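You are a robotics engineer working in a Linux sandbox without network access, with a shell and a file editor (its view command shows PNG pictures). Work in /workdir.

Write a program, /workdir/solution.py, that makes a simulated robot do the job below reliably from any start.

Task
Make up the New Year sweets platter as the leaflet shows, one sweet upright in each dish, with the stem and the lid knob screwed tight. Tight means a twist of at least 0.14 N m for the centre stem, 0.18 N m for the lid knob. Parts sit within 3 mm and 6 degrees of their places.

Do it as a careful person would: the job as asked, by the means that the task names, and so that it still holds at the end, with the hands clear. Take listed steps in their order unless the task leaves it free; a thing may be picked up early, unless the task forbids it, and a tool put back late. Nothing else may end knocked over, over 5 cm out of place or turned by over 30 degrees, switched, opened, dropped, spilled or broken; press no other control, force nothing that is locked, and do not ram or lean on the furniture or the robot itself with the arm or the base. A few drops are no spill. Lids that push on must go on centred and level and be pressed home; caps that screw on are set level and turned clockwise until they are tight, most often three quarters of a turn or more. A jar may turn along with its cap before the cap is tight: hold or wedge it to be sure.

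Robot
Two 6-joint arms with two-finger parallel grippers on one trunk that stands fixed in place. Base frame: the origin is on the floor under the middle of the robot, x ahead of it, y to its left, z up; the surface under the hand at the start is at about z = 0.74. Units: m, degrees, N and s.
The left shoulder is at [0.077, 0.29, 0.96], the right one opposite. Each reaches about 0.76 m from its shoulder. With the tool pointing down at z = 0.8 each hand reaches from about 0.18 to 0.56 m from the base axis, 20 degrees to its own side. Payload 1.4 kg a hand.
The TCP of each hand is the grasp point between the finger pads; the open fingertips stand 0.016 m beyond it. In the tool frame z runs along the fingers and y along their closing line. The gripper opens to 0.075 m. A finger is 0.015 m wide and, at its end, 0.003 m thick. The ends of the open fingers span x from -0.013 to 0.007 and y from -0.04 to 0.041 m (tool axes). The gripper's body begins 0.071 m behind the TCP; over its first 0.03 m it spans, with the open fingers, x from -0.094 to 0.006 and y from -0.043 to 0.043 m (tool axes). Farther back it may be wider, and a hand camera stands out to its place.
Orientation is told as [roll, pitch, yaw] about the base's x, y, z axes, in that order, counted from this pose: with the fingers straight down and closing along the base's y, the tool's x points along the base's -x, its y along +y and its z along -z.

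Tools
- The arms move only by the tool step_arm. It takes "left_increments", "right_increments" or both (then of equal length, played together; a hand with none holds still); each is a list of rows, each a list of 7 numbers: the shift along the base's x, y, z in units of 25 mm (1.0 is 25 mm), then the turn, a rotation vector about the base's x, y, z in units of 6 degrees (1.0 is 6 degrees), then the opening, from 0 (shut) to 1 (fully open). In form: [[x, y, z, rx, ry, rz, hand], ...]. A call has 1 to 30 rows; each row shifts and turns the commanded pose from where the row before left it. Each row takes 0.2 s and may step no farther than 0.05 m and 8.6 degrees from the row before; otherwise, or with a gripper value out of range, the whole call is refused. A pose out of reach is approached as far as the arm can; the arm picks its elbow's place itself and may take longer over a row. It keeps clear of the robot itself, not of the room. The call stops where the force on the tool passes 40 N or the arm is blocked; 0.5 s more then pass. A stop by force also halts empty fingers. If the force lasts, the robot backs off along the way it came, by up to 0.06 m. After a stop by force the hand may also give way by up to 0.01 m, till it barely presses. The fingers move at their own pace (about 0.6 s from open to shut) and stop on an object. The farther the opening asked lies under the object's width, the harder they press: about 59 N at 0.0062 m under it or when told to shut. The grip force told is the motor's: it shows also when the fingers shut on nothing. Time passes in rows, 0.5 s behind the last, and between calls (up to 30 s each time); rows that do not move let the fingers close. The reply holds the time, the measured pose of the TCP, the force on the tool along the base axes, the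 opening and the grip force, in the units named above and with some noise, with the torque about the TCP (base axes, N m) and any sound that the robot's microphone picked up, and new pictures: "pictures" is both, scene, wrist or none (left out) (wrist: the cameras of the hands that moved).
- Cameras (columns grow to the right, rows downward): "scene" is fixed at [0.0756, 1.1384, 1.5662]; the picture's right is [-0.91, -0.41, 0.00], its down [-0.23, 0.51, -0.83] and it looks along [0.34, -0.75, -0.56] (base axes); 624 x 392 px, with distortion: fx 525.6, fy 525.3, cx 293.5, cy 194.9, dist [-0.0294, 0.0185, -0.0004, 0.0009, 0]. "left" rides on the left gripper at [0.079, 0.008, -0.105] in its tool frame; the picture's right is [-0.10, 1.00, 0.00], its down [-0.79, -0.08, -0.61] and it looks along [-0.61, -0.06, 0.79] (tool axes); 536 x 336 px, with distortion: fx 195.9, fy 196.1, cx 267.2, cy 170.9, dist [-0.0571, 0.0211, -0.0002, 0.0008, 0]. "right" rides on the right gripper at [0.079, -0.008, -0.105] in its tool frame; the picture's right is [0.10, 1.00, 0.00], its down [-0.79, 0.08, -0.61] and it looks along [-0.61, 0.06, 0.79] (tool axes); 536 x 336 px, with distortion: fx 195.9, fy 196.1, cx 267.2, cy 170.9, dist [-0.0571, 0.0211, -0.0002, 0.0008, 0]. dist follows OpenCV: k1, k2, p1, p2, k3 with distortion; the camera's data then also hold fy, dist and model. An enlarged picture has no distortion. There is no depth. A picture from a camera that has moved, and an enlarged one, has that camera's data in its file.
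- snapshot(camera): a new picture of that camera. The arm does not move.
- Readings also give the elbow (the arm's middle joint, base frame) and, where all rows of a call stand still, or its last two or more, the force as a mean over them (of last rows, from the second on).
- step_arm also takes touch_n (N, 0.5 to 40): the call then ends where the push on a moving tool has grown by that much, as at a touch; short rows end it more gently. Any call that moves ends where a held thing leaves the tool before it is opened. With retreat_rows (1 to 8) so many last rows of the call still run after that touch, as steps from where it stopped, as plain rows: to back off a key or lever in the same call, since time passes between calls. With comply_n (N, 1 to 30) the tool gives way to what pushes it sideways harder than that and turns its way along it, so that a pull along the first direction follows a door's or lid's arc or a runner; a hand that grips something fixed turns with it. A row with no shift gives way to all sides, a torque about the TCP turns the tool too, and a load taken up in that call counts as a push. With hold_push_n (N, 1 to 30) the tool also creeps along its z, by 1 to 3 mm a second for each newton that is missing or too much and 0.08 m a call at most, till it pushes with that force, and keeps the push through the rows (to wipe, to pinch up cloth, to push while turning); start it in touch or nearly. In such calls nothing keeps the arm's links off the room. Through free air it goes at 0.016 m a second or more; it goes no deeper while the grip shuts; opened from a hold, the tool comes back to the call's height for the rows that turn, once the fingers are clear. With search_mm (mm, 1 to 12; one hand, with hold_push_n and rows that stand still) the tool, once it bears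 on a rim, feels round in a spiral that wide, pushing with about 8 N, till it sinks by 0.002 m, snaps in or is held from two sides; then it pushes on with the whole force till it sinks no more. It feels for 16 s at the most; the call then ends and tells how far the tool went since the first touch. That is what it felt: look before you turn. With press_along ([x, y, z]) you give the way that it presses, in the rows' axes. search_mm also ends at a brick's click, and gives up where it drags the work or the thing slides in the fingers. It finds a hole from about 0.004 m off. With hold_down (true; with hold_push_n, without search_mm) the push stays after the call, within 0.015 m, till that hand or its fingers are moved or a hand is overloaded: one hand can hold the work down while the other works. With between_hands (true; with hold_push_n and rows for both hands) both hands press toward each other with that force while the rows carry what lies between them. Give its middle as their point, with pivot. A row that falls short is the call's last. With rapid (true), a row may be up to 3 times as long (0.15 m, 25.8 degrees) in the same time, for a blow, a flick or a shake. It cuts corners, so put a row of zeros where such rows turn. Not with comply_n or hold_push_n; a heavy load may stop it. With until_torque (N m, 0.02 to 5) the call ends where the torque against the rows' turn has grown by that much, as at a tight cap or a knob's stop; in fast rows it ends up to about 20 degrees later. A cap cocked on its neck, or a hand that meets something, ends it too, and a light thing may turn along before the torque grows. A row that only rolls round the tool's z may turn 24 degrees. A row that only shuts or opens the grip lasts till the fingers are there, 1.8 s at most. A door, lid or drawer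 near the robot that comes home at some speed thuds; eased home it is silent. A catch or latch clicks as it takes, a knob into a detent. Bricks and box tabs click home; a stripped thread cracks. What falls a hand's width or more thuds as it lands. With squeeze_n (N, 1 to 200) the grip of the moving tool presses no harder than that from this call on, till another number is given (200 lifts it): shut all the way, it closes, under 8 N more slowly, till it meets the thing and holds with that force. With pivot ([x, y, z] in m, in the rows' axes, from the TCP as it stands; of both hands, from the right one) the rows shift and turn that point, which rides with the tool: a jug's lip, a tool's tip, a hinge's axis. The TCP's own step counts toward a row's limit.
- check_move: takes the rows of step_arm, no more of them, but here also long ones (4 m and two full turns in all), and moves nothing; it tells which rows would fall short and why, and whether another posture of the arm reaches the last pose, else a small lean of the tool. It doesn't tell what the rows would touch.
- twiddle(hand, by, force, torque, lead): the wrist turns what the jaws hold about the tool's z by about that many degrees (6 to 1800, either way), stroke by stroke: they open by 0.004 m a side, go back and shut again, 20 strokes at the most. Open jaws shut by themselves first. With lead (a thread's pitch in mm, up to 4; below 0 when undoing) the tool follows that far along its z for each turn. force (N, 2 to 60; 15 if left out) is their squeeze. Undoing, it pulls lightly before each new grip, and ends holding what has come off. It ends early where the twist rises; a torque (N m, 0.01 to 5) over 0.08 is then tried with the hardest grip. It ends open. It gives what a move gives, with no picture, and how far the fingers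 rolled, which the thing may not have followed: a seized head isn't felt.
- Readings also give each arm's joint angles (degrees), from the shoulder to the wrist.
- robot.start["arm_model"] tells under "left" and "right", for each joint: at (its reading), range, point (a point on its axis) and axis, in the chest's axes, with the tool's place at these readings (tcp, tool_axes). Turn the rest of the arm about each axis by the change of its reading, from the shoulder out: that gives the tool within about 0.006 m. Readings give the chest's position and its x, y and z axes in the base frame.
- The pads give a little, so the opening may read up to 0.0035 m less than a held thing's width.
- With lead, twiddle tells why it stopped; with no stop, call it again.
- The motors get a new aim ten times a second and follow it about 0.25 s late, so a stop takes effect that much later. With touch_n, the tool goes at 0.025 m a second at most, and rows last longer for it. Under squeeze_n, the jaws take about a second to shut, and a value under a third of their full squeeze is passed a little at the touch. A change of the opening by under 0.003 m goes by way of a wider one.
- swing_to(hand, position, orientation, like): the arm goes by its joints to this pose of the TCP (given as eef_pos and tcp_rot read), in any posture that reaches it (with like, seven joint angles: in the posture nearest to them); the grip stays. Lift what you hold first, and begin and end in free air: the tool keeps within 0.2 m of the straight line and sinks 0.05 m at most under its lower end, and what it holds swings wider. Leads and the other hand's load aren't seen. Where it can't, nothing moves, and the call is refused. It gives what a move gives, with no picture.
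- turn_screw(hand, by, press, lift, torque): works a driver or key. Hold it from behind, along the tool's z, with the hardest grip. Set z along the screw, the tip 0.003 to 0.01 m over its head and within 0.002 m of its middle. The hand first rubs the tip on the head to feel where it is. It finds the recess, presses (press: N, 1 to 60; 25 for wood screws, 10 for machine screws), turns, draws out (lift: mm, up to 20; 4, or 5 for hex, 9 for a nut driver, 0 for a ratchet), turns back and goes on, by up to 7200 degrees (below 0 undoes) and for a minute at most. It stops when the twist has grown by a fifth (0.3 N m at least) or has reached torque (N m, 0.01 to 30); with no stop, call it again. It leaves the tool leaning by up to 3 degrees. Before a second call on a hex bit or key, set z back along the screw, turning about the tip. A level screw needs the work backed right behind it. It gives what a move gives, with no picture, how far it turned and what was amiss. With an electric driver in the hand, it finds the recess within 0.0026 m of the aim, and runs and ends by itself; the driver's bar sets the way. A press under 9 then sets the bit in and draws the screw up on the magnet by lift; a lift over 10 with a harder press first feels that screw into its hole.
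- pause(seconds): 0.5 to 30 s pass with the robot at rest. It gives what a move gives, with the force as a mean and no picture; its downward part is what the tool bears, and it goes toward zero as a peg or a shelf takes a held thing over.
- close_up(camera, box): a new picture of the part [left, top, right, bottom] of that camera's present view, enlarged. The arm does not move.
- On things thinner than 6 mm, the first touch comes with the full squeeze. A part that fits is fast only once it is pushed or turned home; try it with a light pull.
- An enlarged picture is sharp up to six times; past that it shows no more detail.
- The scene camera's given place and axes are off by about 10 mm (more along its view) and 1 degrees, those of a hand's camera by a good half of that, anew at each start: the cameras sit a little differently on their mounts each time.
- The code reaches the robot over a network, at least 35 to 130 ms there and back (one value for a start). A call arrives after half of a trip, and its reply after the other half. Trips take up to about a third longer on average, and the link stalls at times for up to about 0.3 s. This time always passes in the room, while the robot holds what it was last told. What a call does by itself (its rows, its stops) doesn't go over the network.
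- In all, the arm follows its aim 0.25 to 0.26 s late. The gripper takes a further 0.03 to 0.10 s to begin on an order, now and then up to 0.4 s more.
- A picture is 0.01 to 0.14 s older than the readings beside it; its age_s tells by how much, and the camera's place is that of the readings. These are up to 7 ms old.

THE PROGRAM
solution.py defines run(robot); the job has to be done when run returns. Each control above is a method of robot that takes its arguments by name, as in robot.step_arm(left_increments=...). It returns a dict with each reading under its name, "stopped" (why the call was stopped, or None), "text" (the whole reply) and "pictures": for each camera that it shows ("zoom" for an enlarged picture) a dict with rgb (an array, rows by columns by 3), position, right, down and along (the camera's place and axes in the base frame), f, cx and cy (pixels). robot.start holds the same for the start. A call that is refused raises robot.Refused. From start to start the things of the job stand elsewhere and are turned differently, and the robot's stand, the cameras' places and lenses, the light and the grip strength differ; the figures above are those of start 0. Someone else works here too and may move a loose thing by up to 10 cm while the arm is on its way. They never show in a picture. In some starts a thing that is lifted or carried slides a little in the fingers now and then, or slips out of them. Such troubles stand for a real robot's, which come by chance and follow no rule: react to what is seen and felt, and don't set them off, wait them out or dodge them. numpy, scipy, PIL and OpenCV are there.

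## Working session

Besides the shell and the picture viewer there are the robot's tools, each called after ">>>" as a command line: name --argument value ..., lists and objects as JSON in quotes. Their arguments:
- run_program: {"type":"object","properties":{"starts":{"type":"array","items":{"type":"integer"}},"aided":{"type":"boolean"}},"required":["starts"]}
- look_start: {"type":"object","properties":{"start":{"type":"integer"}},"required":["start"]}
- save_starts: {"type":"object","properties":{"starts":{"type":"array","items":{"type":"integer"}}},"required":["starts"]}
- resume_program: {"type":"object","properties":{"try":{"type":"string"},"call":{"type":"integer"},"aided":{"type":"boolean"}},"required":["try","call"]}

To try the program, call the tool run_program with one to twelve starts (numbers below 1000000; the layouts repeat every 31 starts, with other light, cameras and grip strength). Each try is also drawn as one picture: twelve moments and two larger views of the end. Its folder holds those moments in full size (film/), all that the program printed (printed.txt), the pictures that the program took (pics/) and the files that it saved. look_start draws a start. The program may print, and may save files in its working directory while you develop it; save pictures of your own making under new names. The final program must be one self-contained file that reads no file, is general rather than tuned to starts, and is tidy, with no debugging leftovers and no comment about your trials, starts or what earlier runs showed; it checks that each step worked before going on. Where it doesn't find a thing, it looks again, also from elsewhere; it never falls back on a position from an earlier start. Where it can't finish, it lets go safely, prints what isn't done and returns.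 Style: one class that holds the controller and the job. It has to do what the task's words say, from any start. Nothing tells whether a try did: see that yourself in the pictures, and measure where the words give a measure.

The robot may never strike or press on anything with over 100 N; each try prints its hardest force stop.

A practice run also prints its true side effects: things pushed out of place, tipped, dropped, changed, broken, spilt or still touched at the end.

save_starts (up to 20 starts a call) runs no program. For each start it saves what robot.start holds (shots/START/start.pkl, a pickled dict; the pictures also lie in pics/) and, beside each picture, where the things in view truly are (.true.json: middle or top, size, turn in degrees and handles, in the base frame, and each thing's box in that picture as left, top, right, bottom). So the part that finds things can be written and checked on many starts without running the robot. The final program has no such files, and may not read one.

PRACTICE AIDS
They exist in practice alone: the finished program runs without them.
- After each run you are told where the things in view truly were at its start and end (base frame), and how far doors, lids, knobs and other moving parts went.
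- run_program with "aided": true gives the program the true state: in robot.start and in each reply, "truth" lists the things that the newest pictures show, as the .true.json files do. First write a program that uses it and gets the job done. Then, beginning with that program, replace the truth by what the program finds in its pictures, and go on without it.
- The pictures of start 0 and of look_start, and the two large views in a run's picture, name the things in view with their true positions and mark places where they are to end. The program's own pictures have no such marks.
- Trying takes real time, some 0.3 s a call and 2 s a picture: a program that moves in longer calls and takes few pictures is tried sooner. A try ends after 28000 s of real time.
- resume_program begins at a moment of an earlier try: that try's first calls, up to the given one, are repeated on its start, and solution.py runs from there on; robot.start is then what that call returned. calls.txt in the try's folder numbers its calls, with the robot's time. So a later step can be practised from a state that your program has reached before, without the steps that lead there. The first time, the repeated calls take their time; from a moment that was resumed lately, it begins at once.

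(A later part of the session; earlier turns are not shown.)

```bash
cd /workdir && sed -n 1,400p src/e_job.py
```

```text
# ---------------------------------------------------------------- the job

ORDER = ("stem", "cream", "green", "jelly", "ingot", "lid", "knob")
TWISTS = dict(stem=0.22, knob=0.27)
HOVER, STROKE = 0.05, 50 * DEG
PLATTER_HANDY = np.array([0.41, 0.03])
STIFFNESS = np.array([80, 80, 80, 10, 10, 10])
# For the left hand: x, y, height over the table, yaw, tilt. The right hand mirrors them.
PARKING = (0.25, 0.335, 0.22, 10, 10)
LOOKOUTS = [(0.30, 0.14, 0.23, -10, 10), (0.42, 0.08, 0.16, -75, 10), (0.44, 0.12, 0.16, 20, 25),
            (0.45, 0.22, 0.18, -30, 40), (0.48, 0.33, 0.20, 15, 35), (0.34, 0.34, 0.20, 55, 15),
            (0.46, 0.30, 0.15, -70, 0), (0.30, 0.30, 0.16, -15, -5)]
LEAST_MATCH = dict(platter=0.4, cream=0.5, green=0.5, jelly=0.5, ingot=0.35, stem=0.35, lid=0.35, knob=0.35)


class Job:
    """Raises RuntimeError for a mishap that another try may mend, LookupError where none can."""

    def __init__(self, robot):
        self.robot, self.arms, self.seats = robot, {}, seats()
        for side in SIDES:
            T = read_pose(robot.start, side)
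            self.arms[side] = SimpleNamespace(
                side=side, aim=T, q=read_joints(robot.start, side), play=np.zeros(6), boost=np.full((6, 2), 1.4),
                opening=0.075, width=0.075, thing=None, held=None, move=None, parked=False,
                errors=ERROR_MEANS.copy(), expected=ERROR_MEANS.copy(), doubt=np.diag(ERROR_SPREADS ** 2),
                mount=inverse(T) @ camera_pose(robot.start["pictures"][side]))
        self.things = [SimpleNamespace(number=number, kind=kind, T=None, lost=True, seated=None, done=False, tight=False)
                       for number, kind in enumerate(k for k in KINDS for _ in range(KINDS[k].count))]
        self.platter, self.table, self.room = self.things[0], None, np.full(MAP_SIZE, TABLE, np.float32)
        self.note(robot.start)

    # ------------------------------------------------------------ moving an arm

    def note(self, reply):
        for side, arm in self.arms.items():
            q = read_joints(reply, side)
            arm.play = np.clip(arm.play - (q - arm.q), -PLAY, PLAY)
            arm.q, arm.width = q, reply[side + "_grip_width"]

    def bent(self, arm, q):
        return q + arm.play + GIVE * gravity_torques(arm.side, q)

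    def tool(self, arm):
        return true_tool(arm.side, self.bent(arm, arm.q), arm.errors)

    def send(self, arm, aims, may_stop=False, **options):
        """Gives the arm these joint aims in turn. Tells why it stopped, if it may and did."""
        rows, poses = [], [arm.aim]
        for q in aims:
            step = step_between(poses[-1], forward(arm.side, q))
            parts = int(max(np.linalg.norm(step[:3]) / 0.049, np.linalg.norm(step[3:]) / (8.5 * DEG))) + 1
            for _ in range(parts):
                poses.append(moved(poses[-1], step / parts))
                rows.append([*(step / parts / np.repeat([0.025, 6 * DEG], 3)).tolist(), float(arm.opening / 0.075)])
        for k in range(0, len(rows), 30):
            reply = self.robot.step_arm(**{arm.side + "_increments": rows[k:k + 30]}, **options)
            self.note(reply)
            arm.aim = read_pose(reply, arm.side) if reply["stopped"] else poses[min(k + 30, len(rows))]
            if reply["stopped"] and not may_stop:
                raise RuntimeError(reply["stopped"])
            if reply["stopped"]:
                return reply["stopped"]

    def leading(self, arm, path):
        """Aims that lead the joints along a path by as much as their friction holds them back."""
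        return [q + friction_lag(arm.side, q) * np.clip((q - before) * len(path) / (0.25 * DEG), -1, 1)
                for before, q in zip([arm.q] + path, path)]

    def follow(self, arm, path, free=True):
        """Takes the joints along a path. What a move through free air misses is made up for in later ones."""
        aims = self.leading(arm, path)
        self.send(arm, aims + [aims[-1]] * 2 + [path[-1]])
        miss = step_between(arm.aim, forward(arm.side, arm.q))
        if free and np.linalg.norm(miss[:3]) < 0.012:
            arm.aim = moved(arm.aim, 0.35 * miss)

    def glide(self, arm, T, pace=0.012, free=True):
        start = self.tool(arm)
        step = step_between(start, T)
        count = int(max(np.linalg.norm(step[:3]) / pace, np.linalg.norm(step[3:]) / (6 * DEG))) + 1
        self.follow(arm, [readings_for(arm.side, moved(start, step * (k + 1) / count), arm.errors)
                          for k in range(count)], free)

    def travel(self, arm, T):
        """Goes to T, as low as the hand and its load can pass over everything, with the other arm out of the way."""
        for other in self.arms.values():
            if other is not arm and not other.parked:
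                self.park(other)
        self.cross(arm, T)
        arm.parked = False

    def cross(self, arm, T):
        points = hand_points(max(arm.opening, arm.width))
        if arm.thing:
            points = np.vstack([points, apply(arm.held, body_points(arm.thing.kind))])
        start, ground = self.tool(arm), self.ground(0.02)
        way = sweep(arm.side, start, T)
        level = max(P[2, 3] + 0.02 - clearance(ground, apply(P, points)) for P in way)
        way = [raised(P, max(0, level - P[2, 3])) for P in way]
        up, down = (np.arange(0.015, P[2, 3] - Q[2, 3], 0.02) for P, Q in ((way[0], start), (way[-1], T)))
        way = [raised(start, h) for h in up] + way + [raised(T, h) for h in down[::-1]] + [T]
        self.follow(arm, [readings_for(arm.side, P, arm.errors) for P in way])

    def posture(self, arm, x, y, height, yaw, tilt):
        s = SIDES[arm.side]
        return pose([x, s * y, TABLE + height], tool_axes(s * yaw * DEG, tilt * DEG))

    def park(self, arm):
        self.cross(arm, self.posture(arm, *PARKING))
        arm.parked = True

    def grip(self, arm, opening, squeeze=None):
        self.send(arm, [arm.q])
        arm.opening = opening
        row = [0.0] * 6 + [float(opening / 0.075)]
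        self.note(self.robot.step_arm(**{arm.side + "_increments": [row, row]}, **({"squeeze_n": squeeze} if squeeze else {})))

    def joint_rates(self, arm, point):
        return jacobian(arm.side, arm.q + arm.errors[:6], point - arm.errors[12:15])

    def trim(self, arm, point, goal, within, landing=False):
        """Brings a point of the tool over goal by small kicks of the wrist, which stick least.
        For a landing it allows for the arc on which the shoulder will then lower the point."""
        for _ in range(10):
            here = apply(self.tool(arm), point)
            J = self.joint_rates(arm, here)
            miss = (goal - here)[:2] - landing * J[:2, 1] / J[2, 1] * (goal - here)[2]
            if np.linalg.norm(miss) < within:
                return
            change, before = np.r_[0, 0, 0, np.linalg.solve(J[:2, 3:5], miss), 0], arm.q
            change *= np.abs(change) * np.linalg.norm(J[:2], axis=0) > within / 2
            change, way = np.clip(change, -1.5 * DEG, 1.5 * DEG), (np.arange(6), np.int32(change > 0))
            kick = np.sign(change) * arm.boost[way] * friction_lag(arm.side, arm.q) + 2.5 * change
            self.send(arm, [arm.q + kick, arm.q + change])
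            share = (arm.q - before) * change / np.maximum(change ** 2, 1e-12)
            arm.boost[way] = np.clip(arm.boost[way] + (change != 0) * np.clip(0.3 * (0.9 - share), -0.3, 0.25), 0.8, 2.6)

    def nod(self, arm, point, z):
        """Takes a point of the tool to the height z, or onto what lies between, by the shoulder alone."""
        here, shoulder = apply(self.tool(arm), point), np.eye(6)[1]
        turn, lag = (z - here[2]) / self.joint_rates(arm, here)[2, 1], friction_lag(arm.side, arm.q)
        self.send(arm, [arm.q + shoulder * (np.sign(turn) * lag + turn * share) for share in (0.2, 0.4, 0.6, 0.8, 1, 1)])

    def wrist_path(self, arm, poses):
        """Joint angles that turn the tool through these poses while the shoulder and the elbow stand still."""
        q, path, joints = arm.q.copy(), [], [0, 3, 4, 5]
        weight = 1 / np.array([0.0003, 0.0003, 0.003, 1.5 * DEG, 1.5 * DEG, DEG])
        for T in poses:
            for _ in range(3):
                now = true_tool(arm.side, q + GIVE * gravity_torques(arm.side, q), arm.errors)
                J = jacobian(arm.side, q + arm.errors[:6], now[:3, 3] - arm.errors[12:15])[:, joints]
                q[joints] += np.linalg.lstsq(J * weight[:, None], step_between(now, T) * weight, rcond=None)[0]
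            path.append(q.copy())
        return path

    # ------------------------------------------------------------ seeing

    def resting(self, but=None):
        held = [arm.thing for arm in self.arms.values()]
        return [t for t in self.things if not t.lost and not any(t is h for h in held + [but])]

    def ground(self, margin, but=None):
        return np.maximum(self.room, height_map(self.resting(but), margin))

    def set_camera(self, view):
        view.tool = true_tool(view.arm.side, view.bent, view.arm.errors)
        view.T = view.tool @ moved(view.arm.mount, view.arm.errors[6:12])

    def view_of(self, arm, picture):
        view = SimpleNamespace(
            arm=arm, image=cv2.GaussianBlur(np.float32(picture["rgb"]), (0, 0), 0.6),
            bent=self.bent(arm, joints_at(arm.side, camera_pose(picture) @ inverse(arm.mount))),
            focal=np.array([picture["f"], picture.get("fy", picture["f"])]), centre=np.array([picture["cx"], picture["cy"]]),
            dist=np.array(picture.get("dist", np.zeros(5)), float))
        self.set_camera(view)
        view.free = beside_hand(view, view.tool, arm.width)
        return view

    def look(self, arm, around=None):
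        """A picture from the arm's camera: the whole of it, or enlarged round these points."""
        if around is None:
            return self.view_of(arm, self.robot.snapshot(camera=arm.side)["pictures"][arm.side])
        whole = self.view_of(arm, self.robot.start["pictures"][arm.side])
        whole.T = self.tool(arm) @ moved(arm.mount, arm.errors[6:12])
        pixels, size = project(whole, around), np.array(whole.image.shape[1::-1])
        box = np.r_[np.clip(pixels.min(0) - 12, 0, size - 60), np.clip(pixels.max(0) + 12, 60, size)]
        return self.view_of(arm, self.robot.close_up(camera=arm.side, box=box.astype(int).tolist())["pictures"]["zoom"])

    def parts(self, thing):
        dishes = [(t.kind, t.seated) for t in self.things if t.kind in DISHES and t.done]
        return alone(thing.kind) + (dishes if thing is self.platter else [])

    def cover(self, view, but):
        """For each pixel, the height of the top of the other things that lie there."""
        bodies = [apply(t.T, body_points(t.kind)) for t in self.resting(but) if t.kind not in ("platter", "lid")]
        if view.arm.thing and view.arm.thing is not but and view.arm.thing.kind != "lid":
            bodies.append(apply(view.tool @ view.arm.held, body_points(view.arm.thing.kind)))
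        cover = np.zeros(view.image.shape[:2], np.float32)
        for points in sorted(bodies, key=lambda p: p[:, 2].max()):
            if ((points - view.T[:3, 3]) @ view.T[:3, 2]).min() > 0.03:
                paint(view, cover, points, float(points[:, 2].max()), 1)
        return cover

    def measure(self, view, thing, T, spread, reach, turns=(0,)):
        """The fit of a thing within about reach of T, or None if the picture doesn't show it there."""
        parts = self.parts(thing)
        if sample(view.free, project(view, apply(T, body_points(thing.kind)))[None]).mean() < 0.25:
            return None
        cover = self.cover(view, thing)
        best = fit(view, parts, T, spread, 0.003, cover)
        if best.match < 0.8:
            best = max(best, fit_nearby(view, parts, T, turns, reach, spread, cover) or best, key=lambda f: f.match)
        return best if best.match > LEAST_MATCH[thing.kind] and best.shown > 0.25 else None

    def sightings(self, view, reach, farthest):
        """Sightings of the things that stand on the table itself."""
        self.set_camera(view)
        found = []
        for thing in self.resting():
            if thing.T[2, 3] == TABLE and np.linalg.norm(thing.T[:3, 3] - view.T[:3, 3]) < farthest:
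                lean = 0.001 if thing.kind in SMALL else 0.02
                turns = [a + b for a in ((0, 120, 240) if thing.kind in DISHES else (0,))
                         for b in ((-10, 0, 10) if KINDS[thing.kind].folds < 24 else (0,))]
                fitted = self.measure(view, thing, thing.T, [0.006] * 3 + [lean, lean, yaw_spread(thing.kind)],
                                      reach, np.array(turns) * DEG)
                found += [sighting(view, thing, fitted)] if fitted else []
        return found

    def adjust(self, sightings, keep):
        """Solves for the arms' errors and the places of the things on the table that suit these sightings best."""
        slots = {side: np.arange(17) + 17 * k for k, side in enumerate(self.arms)}
        things = {s.thing.number: s.thing for s in sightings}
        slots.update({number: np.arange(3) + 34 + 3 * k for k, number in enumerate(things)})
        for tolerance in (1e4, 300, 30, 12, 12):
            H, b = np.eye(34 + 3 * len(things)) * 10, np.zeros(34 + 3 * len(things))
            for side, arm in self.arms.items():
                H[np.ix_(slots[side], slots[side])] = np.linalg.inv(arm.doubt)
                b[slots[side]] = np.linalg.solve(arm.doubt, arm.expected - arm.errors)
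            for s in sightings:
                self.set_camera(s.view)
                arm, seen, axes = s.view.arm, s.view.T @ s.T, np.kron(np.eye(2), s.view.T[:3, :3])
                miss, weight = step_between(seen, s.thing.T), axes @ s.weight @ axes.T
                weight /= 1 + miss @ weight @ miss / tolerance
                J = np.hstack([sensitivity(arm.side, s.view.bent, arm.errors, arm.mount, seen[:3, 3]), -np.eye(6)[:, [0, 1, 5]]])
                at = np.r_[slots[arm.side], slots[s.thing.number]]
                H[np.ix_(at, at)] += J.T @ weight @ J
                b[at] += J.T @ weight @ miss
            step = np.linalg.solve(H, b)
            for side, arm in self.arms.items():
                arm.errors = arm.errors + step[slots[side]]
            for number, thing in things.items():
                x, y, yaw = step[slots[number]]
                thing.T = standing(thing.T[:2, 3] + [x, y], heading(thing.T) + yaw * (KINDS[thing.kind].folds < 24))
        for side, arm in self.arms.items() if keep else ():
            arm.expected, arm.doubt = arm.errors, np.linalg.inv(H)[np.ix_(slots[side], slots[side])]
        for thing in self.things:
            thing.T = thing.T if thing.seated is None else self.platter.T @ thing.seated

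    def refresh(self, view, reach=0.012):
        """Updates what this picture shows of the things on the table and of the arm's errors. Tells what was seen."""
        view.arm.doubt = view.arm.doubt + np.diag(ERROR_DRIFTS ** 2)
        found = self.sightings(view, reach, 0.36)
        self.adjust(found, keep=True)
        self.set_camera(view)
        return {s.thing.number for s in found}

    def check_fingers(self, arm):
        """Finds the camera's seat on the hand from the outline of the open fingers."""
        view = self.look(arm, apply(self.tool(arm), np.vstack(finger_lumps(0.075, 2))))
        view.free = np.pad(np.ones(np.subtract(view.free.shape, 4), np.float32), 2)
        fingers = alone("fingers")
        guesses = [pose(view.tool[:3, 3] + d * view.T[:3, 2], view.tool[:3, :3]) for d in (-0.012, 0, 0.012)]
        fitted = max((fit(view, fingers, T, [0.008] * 3 + [0.012] * 3, 0.007) for T in guesses), key=lambda f: f.match)
        if fitted.match > 0.5:
            J = sensitivity(arm.side, view.bent, arm.errors, arm.mount, fitted.T[:3, 3]) * (np.arange(17) // 6 == 1)
            noise = np.linalg.inv(fitted.information + np.eye(6)) + np.diag(np.square([0.0005] * 3 + [0.01] * 3))
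            gain = arm.doubt @ J.T @ np.linalg.inv(J @ arm.doubt @ J.T + noise)
            arm.expected = arm.errors = arm.errors + gain @ step_between(fitted.T, view.tool)
            arm.doubt = arm.doubt - gain @ J @ arm.doubt

    def platter_in(self, view, near, reach):
        """The platter's fit, from a guess that may be well off, also in height."""
        parts = self.parts(self.platter)
        guesses = [moved(near, np.array([0, 0, z, 0, 0, a * DEG])) for z in (-0.02, 0, 0.02) for a in (-15, 0, 15)]
        T, _ = search(view, parts, guesses, reach, 0.003)
        for slack in (0.008, 0.003):
            fitted = fit(view, parts, T, [0.02] * 3 + [0.08, 0.08, 0.2], slack)
            T = fitted.T
        return fitted if fitted.match > 0.5 and fitted.shown > 0.35 else None

    def survey(self):
        """Looks the table over with both hands, which also tells their errors."""
        views = []
        for arm in self.arms.values():
            for k, lookout in enumerate(LOOKOUTS):
                self.travel(arm, self.posture(arm, *lookout))
                if k in (0, 5):
                    self.check_fingers(arm)
                views.append(self.look(arm))
        self.make_out(views)
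        for thing in self.things:
            self.find(thing)
        feet = np.vstack([apply(t.T, body_points(t.kind)) for t in self.things])
        self.table = cv2.convexHull(np.float32(feet[:, :2]))
        return True

    def make_out(self, views):
        """Finds the platter in the views, then by its help the rest, and from all of it the arms' errors."""
        found = []
        for view in views:
            self.set_camera(view)
            fits = [self.platter_in(view, pose(place), 0.05) for place in patches(view, "platter")[:1]]
            found += [(view, f) for f in fits if f and abs(heading(f.T)) < 30 * DEG]
        if not found:
            raise LookupError("no platter in sight")
        self.platter.T, self.platter.lost = standing(np.median([f.T[:2, 3] for _, f in found], axis=0)), False
        self.adjust([sighting(view, self.platter, f) for view, f in found], keep=False)
        self.room = leaflet_room(self.leaflet_in(views))
        seen = [(kind, f) for view in views for kind in ORDER for f in candidates(view, kind, self.room)]
        votes = [sum(g.match ** 8 for other, g in seen if other == kind and apart(f.T, g.T) < 0.015
                     and abs(wrapped(heading(f.T) - heading(g.T), 2 * np.pi / KINDS[kind].folds)) < 20 * DEG)
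                 + 0.1 * f.match for kind, f in seen]
        for k in np.argsort(votes)[::-1]:
            kind, f = seen[k]
            missing = [t for t in self.things if t.kind == kind and t.lost]
            if missing and votes[k] > 0.25 and all(apart(f.T, t.T) > 0.02 + 0.5 * (KINDS[kind].radius + KINDS[t.kind].radius)
                                                   for t in self.resting()):
                missing[0].T, missing[0].lost = standing(f.T[:2, 3], heading(f.T)), False
        for reach, keep in ((0.012, False), (0.004, True)):
            self.adjust([s for view in views for s in self.sightings(view, reach, 0.5)], keep)
        self.room = leaflet_room(self.leaflet_in(views))

    def leaflet_in(self, views):
        """The place of the leaflet's foot, which lies behind the platter."""
        guess, information, pull = standing(self.platter.T[:2, 3] + [0.155, 0]), np.eye(2) / 0.01 ** 2, np.zeros(2)
        for view in views:
            self.set_camera(view)
            f = fit(view, alone("leaflet"), guess, [0.01, 0.01] + [1e-4] * 4, 0.015, self.cover(view, None))
            if f.match > 0.4:
                information, pull = information + f.information[:2, :2], pull + f.information[:2, :2] @ (f.T - guess)[:2, 3]
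        return standing(guess[:2, 3] + np.linalg.solve(information, pull))

    def lookouts(self, near):
        """Arms and poses to look from: first round this place, if there is one, then all over the table."""
        arms = list(self.arms.values())
        if near is not None:
            arms.sort(key=lambda arm: apart(near, pose(arm_base(arm.side))) + 0.08 * arm.parked)
            x, y = near[:2, 3] - arm_base(arms[0].side)[:2]
            for back, height, turn in ((0.06, 0.14, 0), (0.03, 0.16, 50), (0.03, 0.16, -50), (0.14, 0.2, 0)):
                swing, out = np.arctan2(y, x), np.clip(np.hypot(x, y) - back, 0.2, 0.5)
                place = arm_base(arms[0].side)[:2] + out * rz(swing)[:2, 0]
                yield arms[0], pose([*place, TABLE + height], tool_axes(swing + turn * DEG, (out - 0.2) * 100 * DEG))
        for arm, lookout in product(arms, LOOKOUTS):
            yield arm, self.posture(arm, *lookout)

    def find(self, thing):
        """Looks for a thing, if it is lost, from one place after another."""
        for arm, T in self.lookouts(thing.T) if thing.lost else ():
            arm.opening = arm.opening if arm.thing else 0.075
            self.travel(arm, T)
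            view = self.look(arm)
            self.refresh(view)
            if self.recognise(view, thing):
                return
        if thing.lost:
            raise LookupError(f"a {KINDS[thing.kind].name} is not to be found")

    def recognise(self, view, thing):
        if thing is self.platter:
            fits = [f for f in [self.platter_in(view, thing.T, 0.12)] if f]
        else:
            peers = [t for t in self.resting() if (t.kind in SMALL) == (thing.kind in SMALL) and t is not self.platter]
            fits = [f for f in candidates(view, thing.kind, self.room) if f.match > 0.72
                    and all(apart(f.T, t.T) > 0.03 for t in peers)]
        if fits:
            T = max(fits, key=lambda f: f.match).T
            aloft = thing is not self.platter and apart(T, self.platter.T) < PLATTER_RADIUS
            thing.T, thing.lost = raised(standing(T[:2, 3], heading(T)), aloft * (FLOOR + 0.002)), False
        return not thing.lost

    def lose(self, thing, why):
        thing.lost = True
        raise RuntimeError(f"the {KINDS[thing.kind].name} {why}")

    # ------------------------------------------------------------ planning

    def strain(self, arm, T, hand, ground, rise=HOVER):
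        """How awkward it is to come down to this tool pose; inf if it is out of reach or the hand won't fit."""
        room, elbow = np.inf, np.inf
        for P in (T, raised(T, rise)):
            q = rough_readings(arm.side, P, arm.errors)
            room, elbow = min(room, joint_room(q)), min(elbow, q[2])
            if room < 4 * DEG:
                return np.inf
        if clearance(ground, apply(T, hand)) < 0.001:
            return np.inf
        return max(0, 55 - elbow / DEG) / 25 + max(0, 15 - room / DEG) / 10

    def stances(self, kind, T, ground, leaving, among=None):
```

```bash
cd /workdir && sed -n 401,760p src/e_job.py
```

```text
        """For each arm and grasp that can take a thing at T (or leave it there): the strain, and T turned to suit."""
        folds, found = 1 if kind == "platter" else KINDS[kind].folds, {}
        turned = [T @ pose(R=rz(2 * np.pi * k / folds)) for k in range(folds)]
        rise = 0.085 if kind == "lid" and leaving else HOVER
        for side, number in product(self.arms, range(len(GRASPS[kind]))) if among is None else among:
            grasp = GRASPS[kind][number]
            if apart(T, pose(arm_base(side))) < 0.85:
                strains = [self.strain(self.arms[side], P @ grasp.tool, grasp.hands[leaving], ground, rise)
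                           + 0.1 * abs(wrapped(heading(P @ grasp.tool @ pose(R=DOWN)) - bearing(side, P))) for P in turned]
                if min(strains) < np.inf:
                    found[side, number] = min(strains) + grasp.drawback / 2, turned[np.argmin(strains)]
        return found

    def joined(self, thing, takes, leaves, seat=None):
        """The easiest move that takes a thing in one of these ways and leaves it in one of those, if there is any."""
        moves = [SimpleNamespace(strain=takes[key][0] + leaves[key][0], arm=self.arms[key[0]], thing=thing, seat=seat,
                                 grasp=GRASPS[thing.kind][key[1]], source=takes[key][1], goal=leaves[key][1])
                 for key in takes if key in leaves]
        return min(moves, key=lambda move: move.strain, default=None)

    def free_spots(self, thing, near, ground):
        """Well-spread places for a thing where the table is known to be and to be bare, the nearest first."""
        radius, spots = KINDS[thing.kind].radius, []
        bare = cv2.distanceTransform(np.uint8(ground < TABLE + 0.001), cv2.DIST_L2, 5) * CELL
        grid = np.mgrid[0.24:0.62:0.015, -0.5:0.55:0.015].reshape(2, -1).T
        for xy in grid[np.argsort(np.linalg.norm(grid - near, axis=1))]:
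            if (bare[tuple(cells(xy))] > radius + 0.015 and cv2.pointPolygonTest(self.table, tuple(xy), True) > 0.6 * radius
                    and all(np.linalg.norm(xy - other) > 0.05 for other in spots)):
                spots.append(xy)
        return spots[:14]

    def next_move(self, things):
        """The next move of one of these things: onto a seat or, where no grasp does that, to a spot on the way."""
        kind = things[0].kind
        astray = [t for t in things if apart(t.T, self.platter.T) < PLATTER_RADIUS + KINDS[kind].radius / 2][:1]
        things, ground = astray or things, self.ground(0.002, *astray)
        takes = [self.stances(kind, t.T, self.ground(0.003, t), False) for t in things]
        free = [seat for seat in self.seats if seat.kind == kind and not seat.thing]
        leaves = [self.stances(kind, self.platter.T @ seat.T, ground, True) for seat in free]
        direct = [[m for m in (self.joined(t, take, leave, seat) for t, take in zip(things, takes)) if m]
                  for seat, leave in zip(free, leaves)]
        if any(direct):
            return min(min(filter(None, direct), key=len), key=lambda move: move.strain)
        best = np.inf, None
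        for thing, take in zip(things, takes):
            ground = self.ground(0.005, thing)
            turns = {1: range(0, 360, 20), 2: range(0, 180, 30)}.get(KINDS[kind].folds, [0])
            for xy, yaw in product(self.free_spots(thing, self.platter.T[:2, 3] - [0.08, 0], ground) if take else (), turns):
                spot = standing(xy, yaw * DEG)
                there = self.joined(thing, take, self.stances(kind, spot, ground, True, take))
                for leave in leaves if there else ():
                    onward = self.joined(thing, self.stances(kind, spot, ground, False, leave), leave)
                    if onward and there.strain + onward.strain < best[0]:
                        best = there.strain + onward.strain, there
        return best[1]

    # ------------------------------------------------------------ handling

    def approach(self, arm, thing, stance):
        """Comes over a tool pose, given in the thing's frame, and looks at the thing from there."""
        before = thing.T
        self.travel(arm, raised(before @ stance, HOVER))
        self.look_after(self.look(arm), thing)
        if np.abs(step_between(before, thing.T) / np.repeat([0.012, 12 * DEG], 3)).max() > 1:
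            raise RuntimeError(f"the {KINDS[thing.kind].name} has been moved")

    def pick(self, move):
        arm, thing, grasp = move.arm, move.thing, move.grasp
        arm.opening, arm.move, thing.T = grasp.openings[0], move, move.source
        self.approach(arm, thing, grasp.tool)
        stance, pad = thing.T @ grasp.tool, np.array([0, 0, 0.012])
        self.glide(arm, raised(stance, 0.02))
        self.trim(arm, pad, apply(stance, pad), 0.0015)
        for pace in (0.007, 0.002, 0.002):
            self.glide(arm, stance, pace)
            miss = step_between(stance, self.tool(arm))
            if abs(miss[2]) < 0.002:
                break
        if abs(miss[2]) > 0.004:
            raise RuntimeError(f"the fingers don't get down to the {KINDS[thing.kind].name}")
        self.trim(arm, pad, apply(stance, pad), 0.002)
        self.grip(arm, 0, grasp.squeeze)
        if not -0.0028 < arm.width - grasp.width < 0.0035:
            raise RuntimeError(f"the fingers missed the {KINDS[thing.kind].name}")
        off = apply(inverse(stance), self.tool(arm)[:3, 3]) * [1, 0, 1]
        arm.thing, arm.held = thing, inverse(stance @ pose(off)) @ thing.T

    def look_after(self, view, thing):
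        """Updates a thing's pose from a picture that ought to show it."""
        seen = self.refresh(view)
        if thing.T[2, 3] != TABLE:
            lean = 0.04 if thing.kind in SMALL else 0.1
            fitted = self.measure(view, thing, thing.T, [0.004, 0.004, 0.001 if thing.kind in SMALL else 0.004,
                                                         lean, lean, yaw_spread(thing.kind)], 0.012)
            if fitted:
                thing.T, seen = fitted.T, {thing.number}
        if thing.number not in seen:
            self.lose(thing, "is not where it was")

    def check_hold(self, arm):
        """Measures how the thing sits in the fingers, which leave it free only in their own plane."""
        thing = arm.thing
        view = self.look(arm, apply(self.tool(arm) @ arm.held, 1.15 * body_points(thing.kind)))
        T, leeway = view.tool @ arm.held, 0.003 if thing.kind in SMALL else 0.005
        fitted = self.measure(view, thing, T, [leeway] * 3 + [10 * leeway] * 2 + [yaw_spread(thing.kind) / 3], 0.008)
        if fitted:
            axes = np.kron(np.eye(2), view.tool[:3, :3])
            spread = [0.002, 0.0004, 0.002] if thing.kind not in DISHES else [0.004] * 3
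            prior = axes @ np.diag(np.square(spread + [0.04] * 3)) @ axes.T
            step = prior @ np.linalg.solve(prior + doubt_of(view, thing.kind, fitted), step_between(T, fitted.T))
            arm.held = inverse(view.tool) @ moved(T, step)

    def check_width(self, arm):
        if not -0.0028 < arm.width - arm.move.grasp.width < 0.0035:
            raise RuntimeError(f"the {KINDS[arm.thing.kind].name} has slipped in the fingers")

    def put(self, arm, goal, seat=None):
        """Takes the held thing over its goal, looks at both, and lowers it."""
        thing, place = arm.thing, inverse(self.platter.T) @ goal
        entry, rest = (seat.entry, seat.rest) if seat else (0, 0)
        self.travel(arm, raised(goal, max(entry + 0.018, 0.034)) @ inverse(arm.held))
        self.check_width(arm)
        if seat:
            self.look_after(self.look(arm), self.platter)
            goal = self.platter.T @ place
        self.check_hold(arm)
        tool, point = goal @ inverse(arm.held), apply(arm.held, KINDS[thing.kind].socket * UP)
        self.glide(arm, raised(tool, entry + 0.006), 0.007)
        self.enter(arm, point, apply(raised(tool, entry), point), min(entry - rest, 0.008))
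        if thing.kind == "lid":
            self.glide(arm, raised(tool, -0.003), 0.004, False)
        self.release(arm, goal)

    def enter(self, arm, point, mouth, depth):
        """Lowers a point of the held thing at mouth, and on by depth. If it lands on a rim, it tries round about."""
        for offset in landing_offsets():
            if apply(self.tool(arm), point)[2] < mouth[2] + 0.003:
                self.nod(arm, point, mouth[2] + 0.005)
            self.trim(arm, point, mouth + rz(heading(self.tool(arm) @ pose(R=DOWN))) @ offset, 0.0005 if depth else 0.001, True)
            self.nod(arm, point, mouth[2] - depth - 0.003)
            if not depth or apply(self.tool(arm), point)[2] < mouth[2] - depth / 2:
                return
        raise RuntimeError(f"the {KINDS[arm.thing.kind].name} doesn't go in")

    def release(self, arm, T):
        """Leaves the held thing, which is at about T, and lifts the hand off it."""
        thing = arm.thing
        self.grip(arm, arm.move.grasp.openings[1])
        thing.T, arm.thing = T, None
        self.glide(arm, raised(self.tool(arm), HOVER), 0.008)

    def carry(self, move):
        arm, thing, seat = move.arm, move.thing, move.seat
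        place = inverse(self.platter.T) @ move.goal
        self.pick(move)
        self.put(arm, self.platter.T @ place if seat else move.goal, seat)
        if seat:
            self.check_seat(arm, thing, seat, place)

    def check_seat(self, arm, thing, seat, place):
        thing.T = raised(self.platter.T @ place, seat.rest)
        self.look_after(self.look(arm), thing)
        miss = step_between(raised(self.platter.T @ place, seat.rest), thing.T)
        if np.linalg.norm(miss[:2]) > (0.005 if seat.rest else 0.0025) or miss[2] > 0.004 or np.linalg.norm(miss[3:]) > 4 * DEG:
            raise RuntimeError(f"the {KINDS[thing.kind].name} doesn't sit in its place")
        seat.thing, thing.seated, thing.done = thing, place, True

    def hook(self, thing):
        """Draws a dish that lies out of reach nearer, with the shut fingers inside it."""
        ground, hand, ways = self.ground(0.002), hand_points(0), []
        for arm, tilt, roll, back, aside in product(self.arms.values(), range(20, 56, 5), (0, 70, -70, 90, -90, 105, -105),
                                                    (0, 0.008, 0.016), (0, 0.012, -0.012)):
            yaw = bearing(arm.side, thing.T)
            tip = pose(thing.T[:3, 3] + rz(yaw) @ [-back, aside, 0.013], tool_axes(yaw, tilt * DEG) @ rz(roll * DEG))
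            strain = self.strain(arm, tip @ pose([0, 0, -0.016]), hand[hand[:, 2] < -0.035], ground)
            ways.append((strain + tilt / 30 + 30 * (back + abs(aside)), arm, tip @ pose([0, 0, -0.016])))
        strain, arm, stance = min(ways, key=lambda way: way[0])
        if strain == np.inf:
            raise LookupError(f"a {KINDS[thing.kind].name} is out of reach")
        others, here = np.vstack([apply(t.T, body_points(t.kind)) for t in self.resting(thing)]), thing.T[:2, 3]
        pulls = {turn: -0.085 * rz(bearing(arm.side, thing.T) + turn * DEG)[:, 0] for turn in range(-50, 51, 10)}
        pull = pulls[max(pulls, key=lambda turn: min(0.06, distance_to_track(others, here, here + 0.7 * pulls[turn][:2]).min())
                         - abs(turn) / 5000)]
        arm.opening, stance = 0, inverse(thing.T) @ stance
        self.approach(arm, thing, stance)
        self.glide(arm, thing.T @ stance, 0.007)
        self.glide(arm, pose(pull) @ thing.T @ stance, 0.007, False)
        self.glide(arm, pose(HOVER * UP - 0.2 * pull) @ self.tool(arm), 0.008)
        thing.T, thing.lost = pose(0.7 * pull) @ thing.T, True

    def draw_platter(self):
        """One step toward having the platter where both hands work well on it. Tells whether it is there."""
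        platter, start, ways = self.platter, self.platter.T[:2, 3], []
        bodies = [(t, apply(t.T, body_points(t.kind))) for t in self.resting(platter)]
        for xy in np.mgrid[0.38:0.62:0.01, -0.1:0.2:0.01].reshape(2, -1).T:
            if cv2.pointPolygonTest(self.table, tuple(xy), True) > 0.085:
                blocking = [t for t, points in bodies if distance_to_track(points, start, xy).min()
                            < min(PLATTER_RADIUS + 0.012, distance_to_track(points, start, start).min() - 0.002)]
                if all(t.kind in SMALL for t in blocking):
                    ways.append((np.linalg.norm((xy - PLATTER_HANDY) * [1, 0.6]) + 0.008 * len(blocking), xy, blocking))
        cost, xy, blocking = min(ways, key=lambda way: way[0], default=(np.inf, start, []))
        if np.linalg.norm((start - PLATTER_HANDY) * [1, 0.6]) < cost + 0.025:
            return True
        if blocking:
            track = [SimpleNamespace(kind="lid", T=standing(at)) for at in np.linspace(start, xy, 4)]
            self.set_aside(blocking[0], height_map(track, 0.012))
        else:
            self.drag(standing(xy, heading(platter.T)))
        return False

    def set_aside(self, thing, barred):
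        ground = np.maximum(self.ground(0.005, thing), barred)
        take = self.stances(thing.kind, thing.T, self.ground(0.003, thing), False)
        moves = [self.joined(thing, take, self.stances(thing.kind, standing(xy), ground, True, take))
                 for xy in self.free_spots(thing, thing.T[:2, 3], ground)]
        if not any(moves):
            raise LookupError(f"there is no room for a {KINDS[thing.kind].name}")
        self.carry(min(filter(None, moves), key=lambda move: move.strain + 4 * apart(move.source, move.goal)))

    def drag(self, goal):
        """Slides the platter by the part of its rim that goes ahead."""
        platter, ground, ahead = self.platter, self.ground(0.002), unit(goal[:3, 3] - self.platter.T[:3, 3])
        takes = self.stances("platter", platter.T, ground, False)
        leaves = self.stances("platter", goal, self.ground(0.002, platter), True, takes)
        leaves = {key: (strain - 30 * (goal[:3, :3] @ GRASPS["platter"][key[1]].tool[:3, 3]) @ ahead, T)
                  for key, (strain, T) in leaves.items()}
        move = self.joined(platter, takes, leaves)
        if not move:
            raise LookupError("the platter's rim is out of reach")
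        self.pick(move)
        self.glide(move.arm, goal @ inverse(move.arm.held), 0.006, False)
        self.release(move.arm, goal)
        platter.lost = not self.recognise(self.look(move.arm), platter)

    # ------------------------------------------------------------ screwing

    def pressing(self, arm, force):
        """How far the joints' aims must lie beyond them to press down with this force."""
        return -force * self.joint_rates(arm, self.tool(arm)[:3, 3])[2] / STIFFNESS

    def screw_down(self, thing):
        """Turns the stem or the knob clockwise, stroke by stroke, until it is tight."""
        grasp, ground = SCREW_GRASPS[thing.kind], self.ground(0.002, thing)

        def stance(angle):
            return pose(apply(self.platter.T, thing.seated[:3, 3]), rz(bearing(arm.side, self.platter.T) + angle)) @ grasp.tool

        strains = {}
        for arm in self.arms.values():
            strains[arm.side] = max(self.strain(arm, stance(a), grasp.hands[0], ground) for a in (-STROKE, 0, STROKE))
        arm = self.arms[min(strains, key=strains.get)]
        if strains[arm.side] == np.inf:
            raise LookupError(f"the {KINDS[thing.kind].name} is out of reach")
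        arm.opening = grasp.openings[0]
        self.travel(arm, raised(stance(0), HOVER))
        self.look_after(self.look(arm), self.platter)
        back, on = np.linspace(-STROKE, STROKE, 11)[1:], np.linspace(STROKE, -STROKE, 17)[1:]
        for _ in range(24):
            for _ in range(4):
                if abs(self.tool(arm)[2, 3] - stance(0)[2, 3]) > 0.002:
                    self.glide(arm, stance(0), 0.007)
            now = heading(self.tool(arm) @ inverse(stance(0)))
            self.follow(arm, self.wrist_path(arm, [stance(a) for a in back[back > min(now, 0.9 * STROKE)]]), False)
            self.trim(arm, np.zeros(3), stance(STROKE)[:3, 3], 0.0012)
            self.clasp(arm, thing, grasp.squeeze)
            aims = self.leading(arm, self.wrist_path(arm, [stance(a) for a in on]))
            if self.send(arm, aims + self.pressing(arm, 3), True, until_torque=0.13) and self.tighten(arm, thing, stance):
                break
            self.grip(arm, grasp.openings[1])
        else:
            raise RuntimeError(f"the {KINDS[thing.kind].name} doesn't get tight")
        self.grip(arm, grasp.openings[0])
        self.glide(arm, raised(self.tool(arm), HOVER), 0.008)
        self.look_after(self.look(arm), thing)
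        thing.tight = True

    def clasp(self, arm, thing, squeeze):
        self.grip(arm, 0, squeeze)
        if not -0.003 < arm.width - SCREW_GRASPS[thing.kind].width < 0.002:
            raise RuntimeError(f"the fingers missed the {KINDS[thing.kind].name}")

    def tighten(self, arm, thing, stance):
        """Turns on slowly with a hard grip, pressing so that the platter stays. Tells whether the twist was reached."""
        self.clasp(arm, thing, 50)
        now = heading(self.tool(arm) @ inverse(stance(0)))
        path = self.wrist_path(arm, [stance(now - a * DEG) for a in np.arange(1, 30) * 0.8])
        return self.send(arm, path + self.pressing(arm, 8), True, until_torque=TWISTS[thing.kind])

    # ------------------------------------------------------------ the whole

    def advance(self, kind):
        """One step toward having all things of this kind in their places. Tells whether they are."""
        things = [t for t in self.things if t.kind == kind]
        waiting = [t for t in things if not t.done]
        for thing in [self.platter] + waiting:
            self.find(thing)
        if waiting:
            move = self.next_move(waiting)
            if move:
                self.carry(move)
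            elif kind in DISHES:
                self.hook(min(waiting, key=lambda t: t.T[0, 3]))
            else:
                raise LookupError(f"no grasp takes the {KINDS[kind].name} to its place")
        elif kind in TWISTS and not things[0].tight:
            self.screw_down(things[0])
        else:
            return True

    def recover(self):
        """Gets the hands empty and clear after a mishap. What they still hold goes back where it came from."""
        for arm in self.arms.values():
            thing = arm.thing
            if thing and thing is not self.platter and arm.width > 0.5 * arm.move.grasp.width:
                self.put(arm, arm.move.source)
            elif not arm.parked:
                self.grip(arm, min(0.075, max(arm.opening, arm.width + 0.012)))
                if thing:
                    thing.T, thing.lost, arm.thing = standing((self.tool(arm) @ arm.held)[:2, 3]), True, None
                self.glide(arm, raised(self.tool(arm), np.clip(TABLE + 0.14 - self.tool(arm)[2, 3], 0, HOVER)), 0.008)

    def persist(self, step, *arguments):
        """Repeats a step until it tells that it is through, mending mishaps on the way."""
        mishaps, shaken = 0, False
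        for _ in range(40):
            try:
                if shaken:
                    self.recover()
                shaken = False
                if step(*arguments):
                    return
            except RuntimeError as mishap:
                print(f"Trying again: {mishap}.")
                mishaps, shaken = mishaps + 1, True
                if mishaps > 10:
                    break
        raise LookupError("too many tries failed")

    def work(self):
        try:
            self.persist(self.survey)
            self.persist(self.draw_platter)
            for kind in ORDER:
                self.persist(self.advance, kind)
        except (LookupError, self.robot.Refused) as reason:
            print(f"Giving up: {reason}.")
        try:
            self.recover()
            for arm in self.arms.values():
                self.park(arm)
        except (RuntimeError, self.robot.Refused) as reason:
            print(f"The hands are not parked: {reason}.")
        undone = [KINDS[t.kind].name for t in self.things[1:] if not t.done or (t.kind in TWISTS and not t.tight)]
        print("Not done: " + ", ".join(undone) + "." if undone else "The platter is made up.")


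def run(robot):
    Job(robot).work()
```

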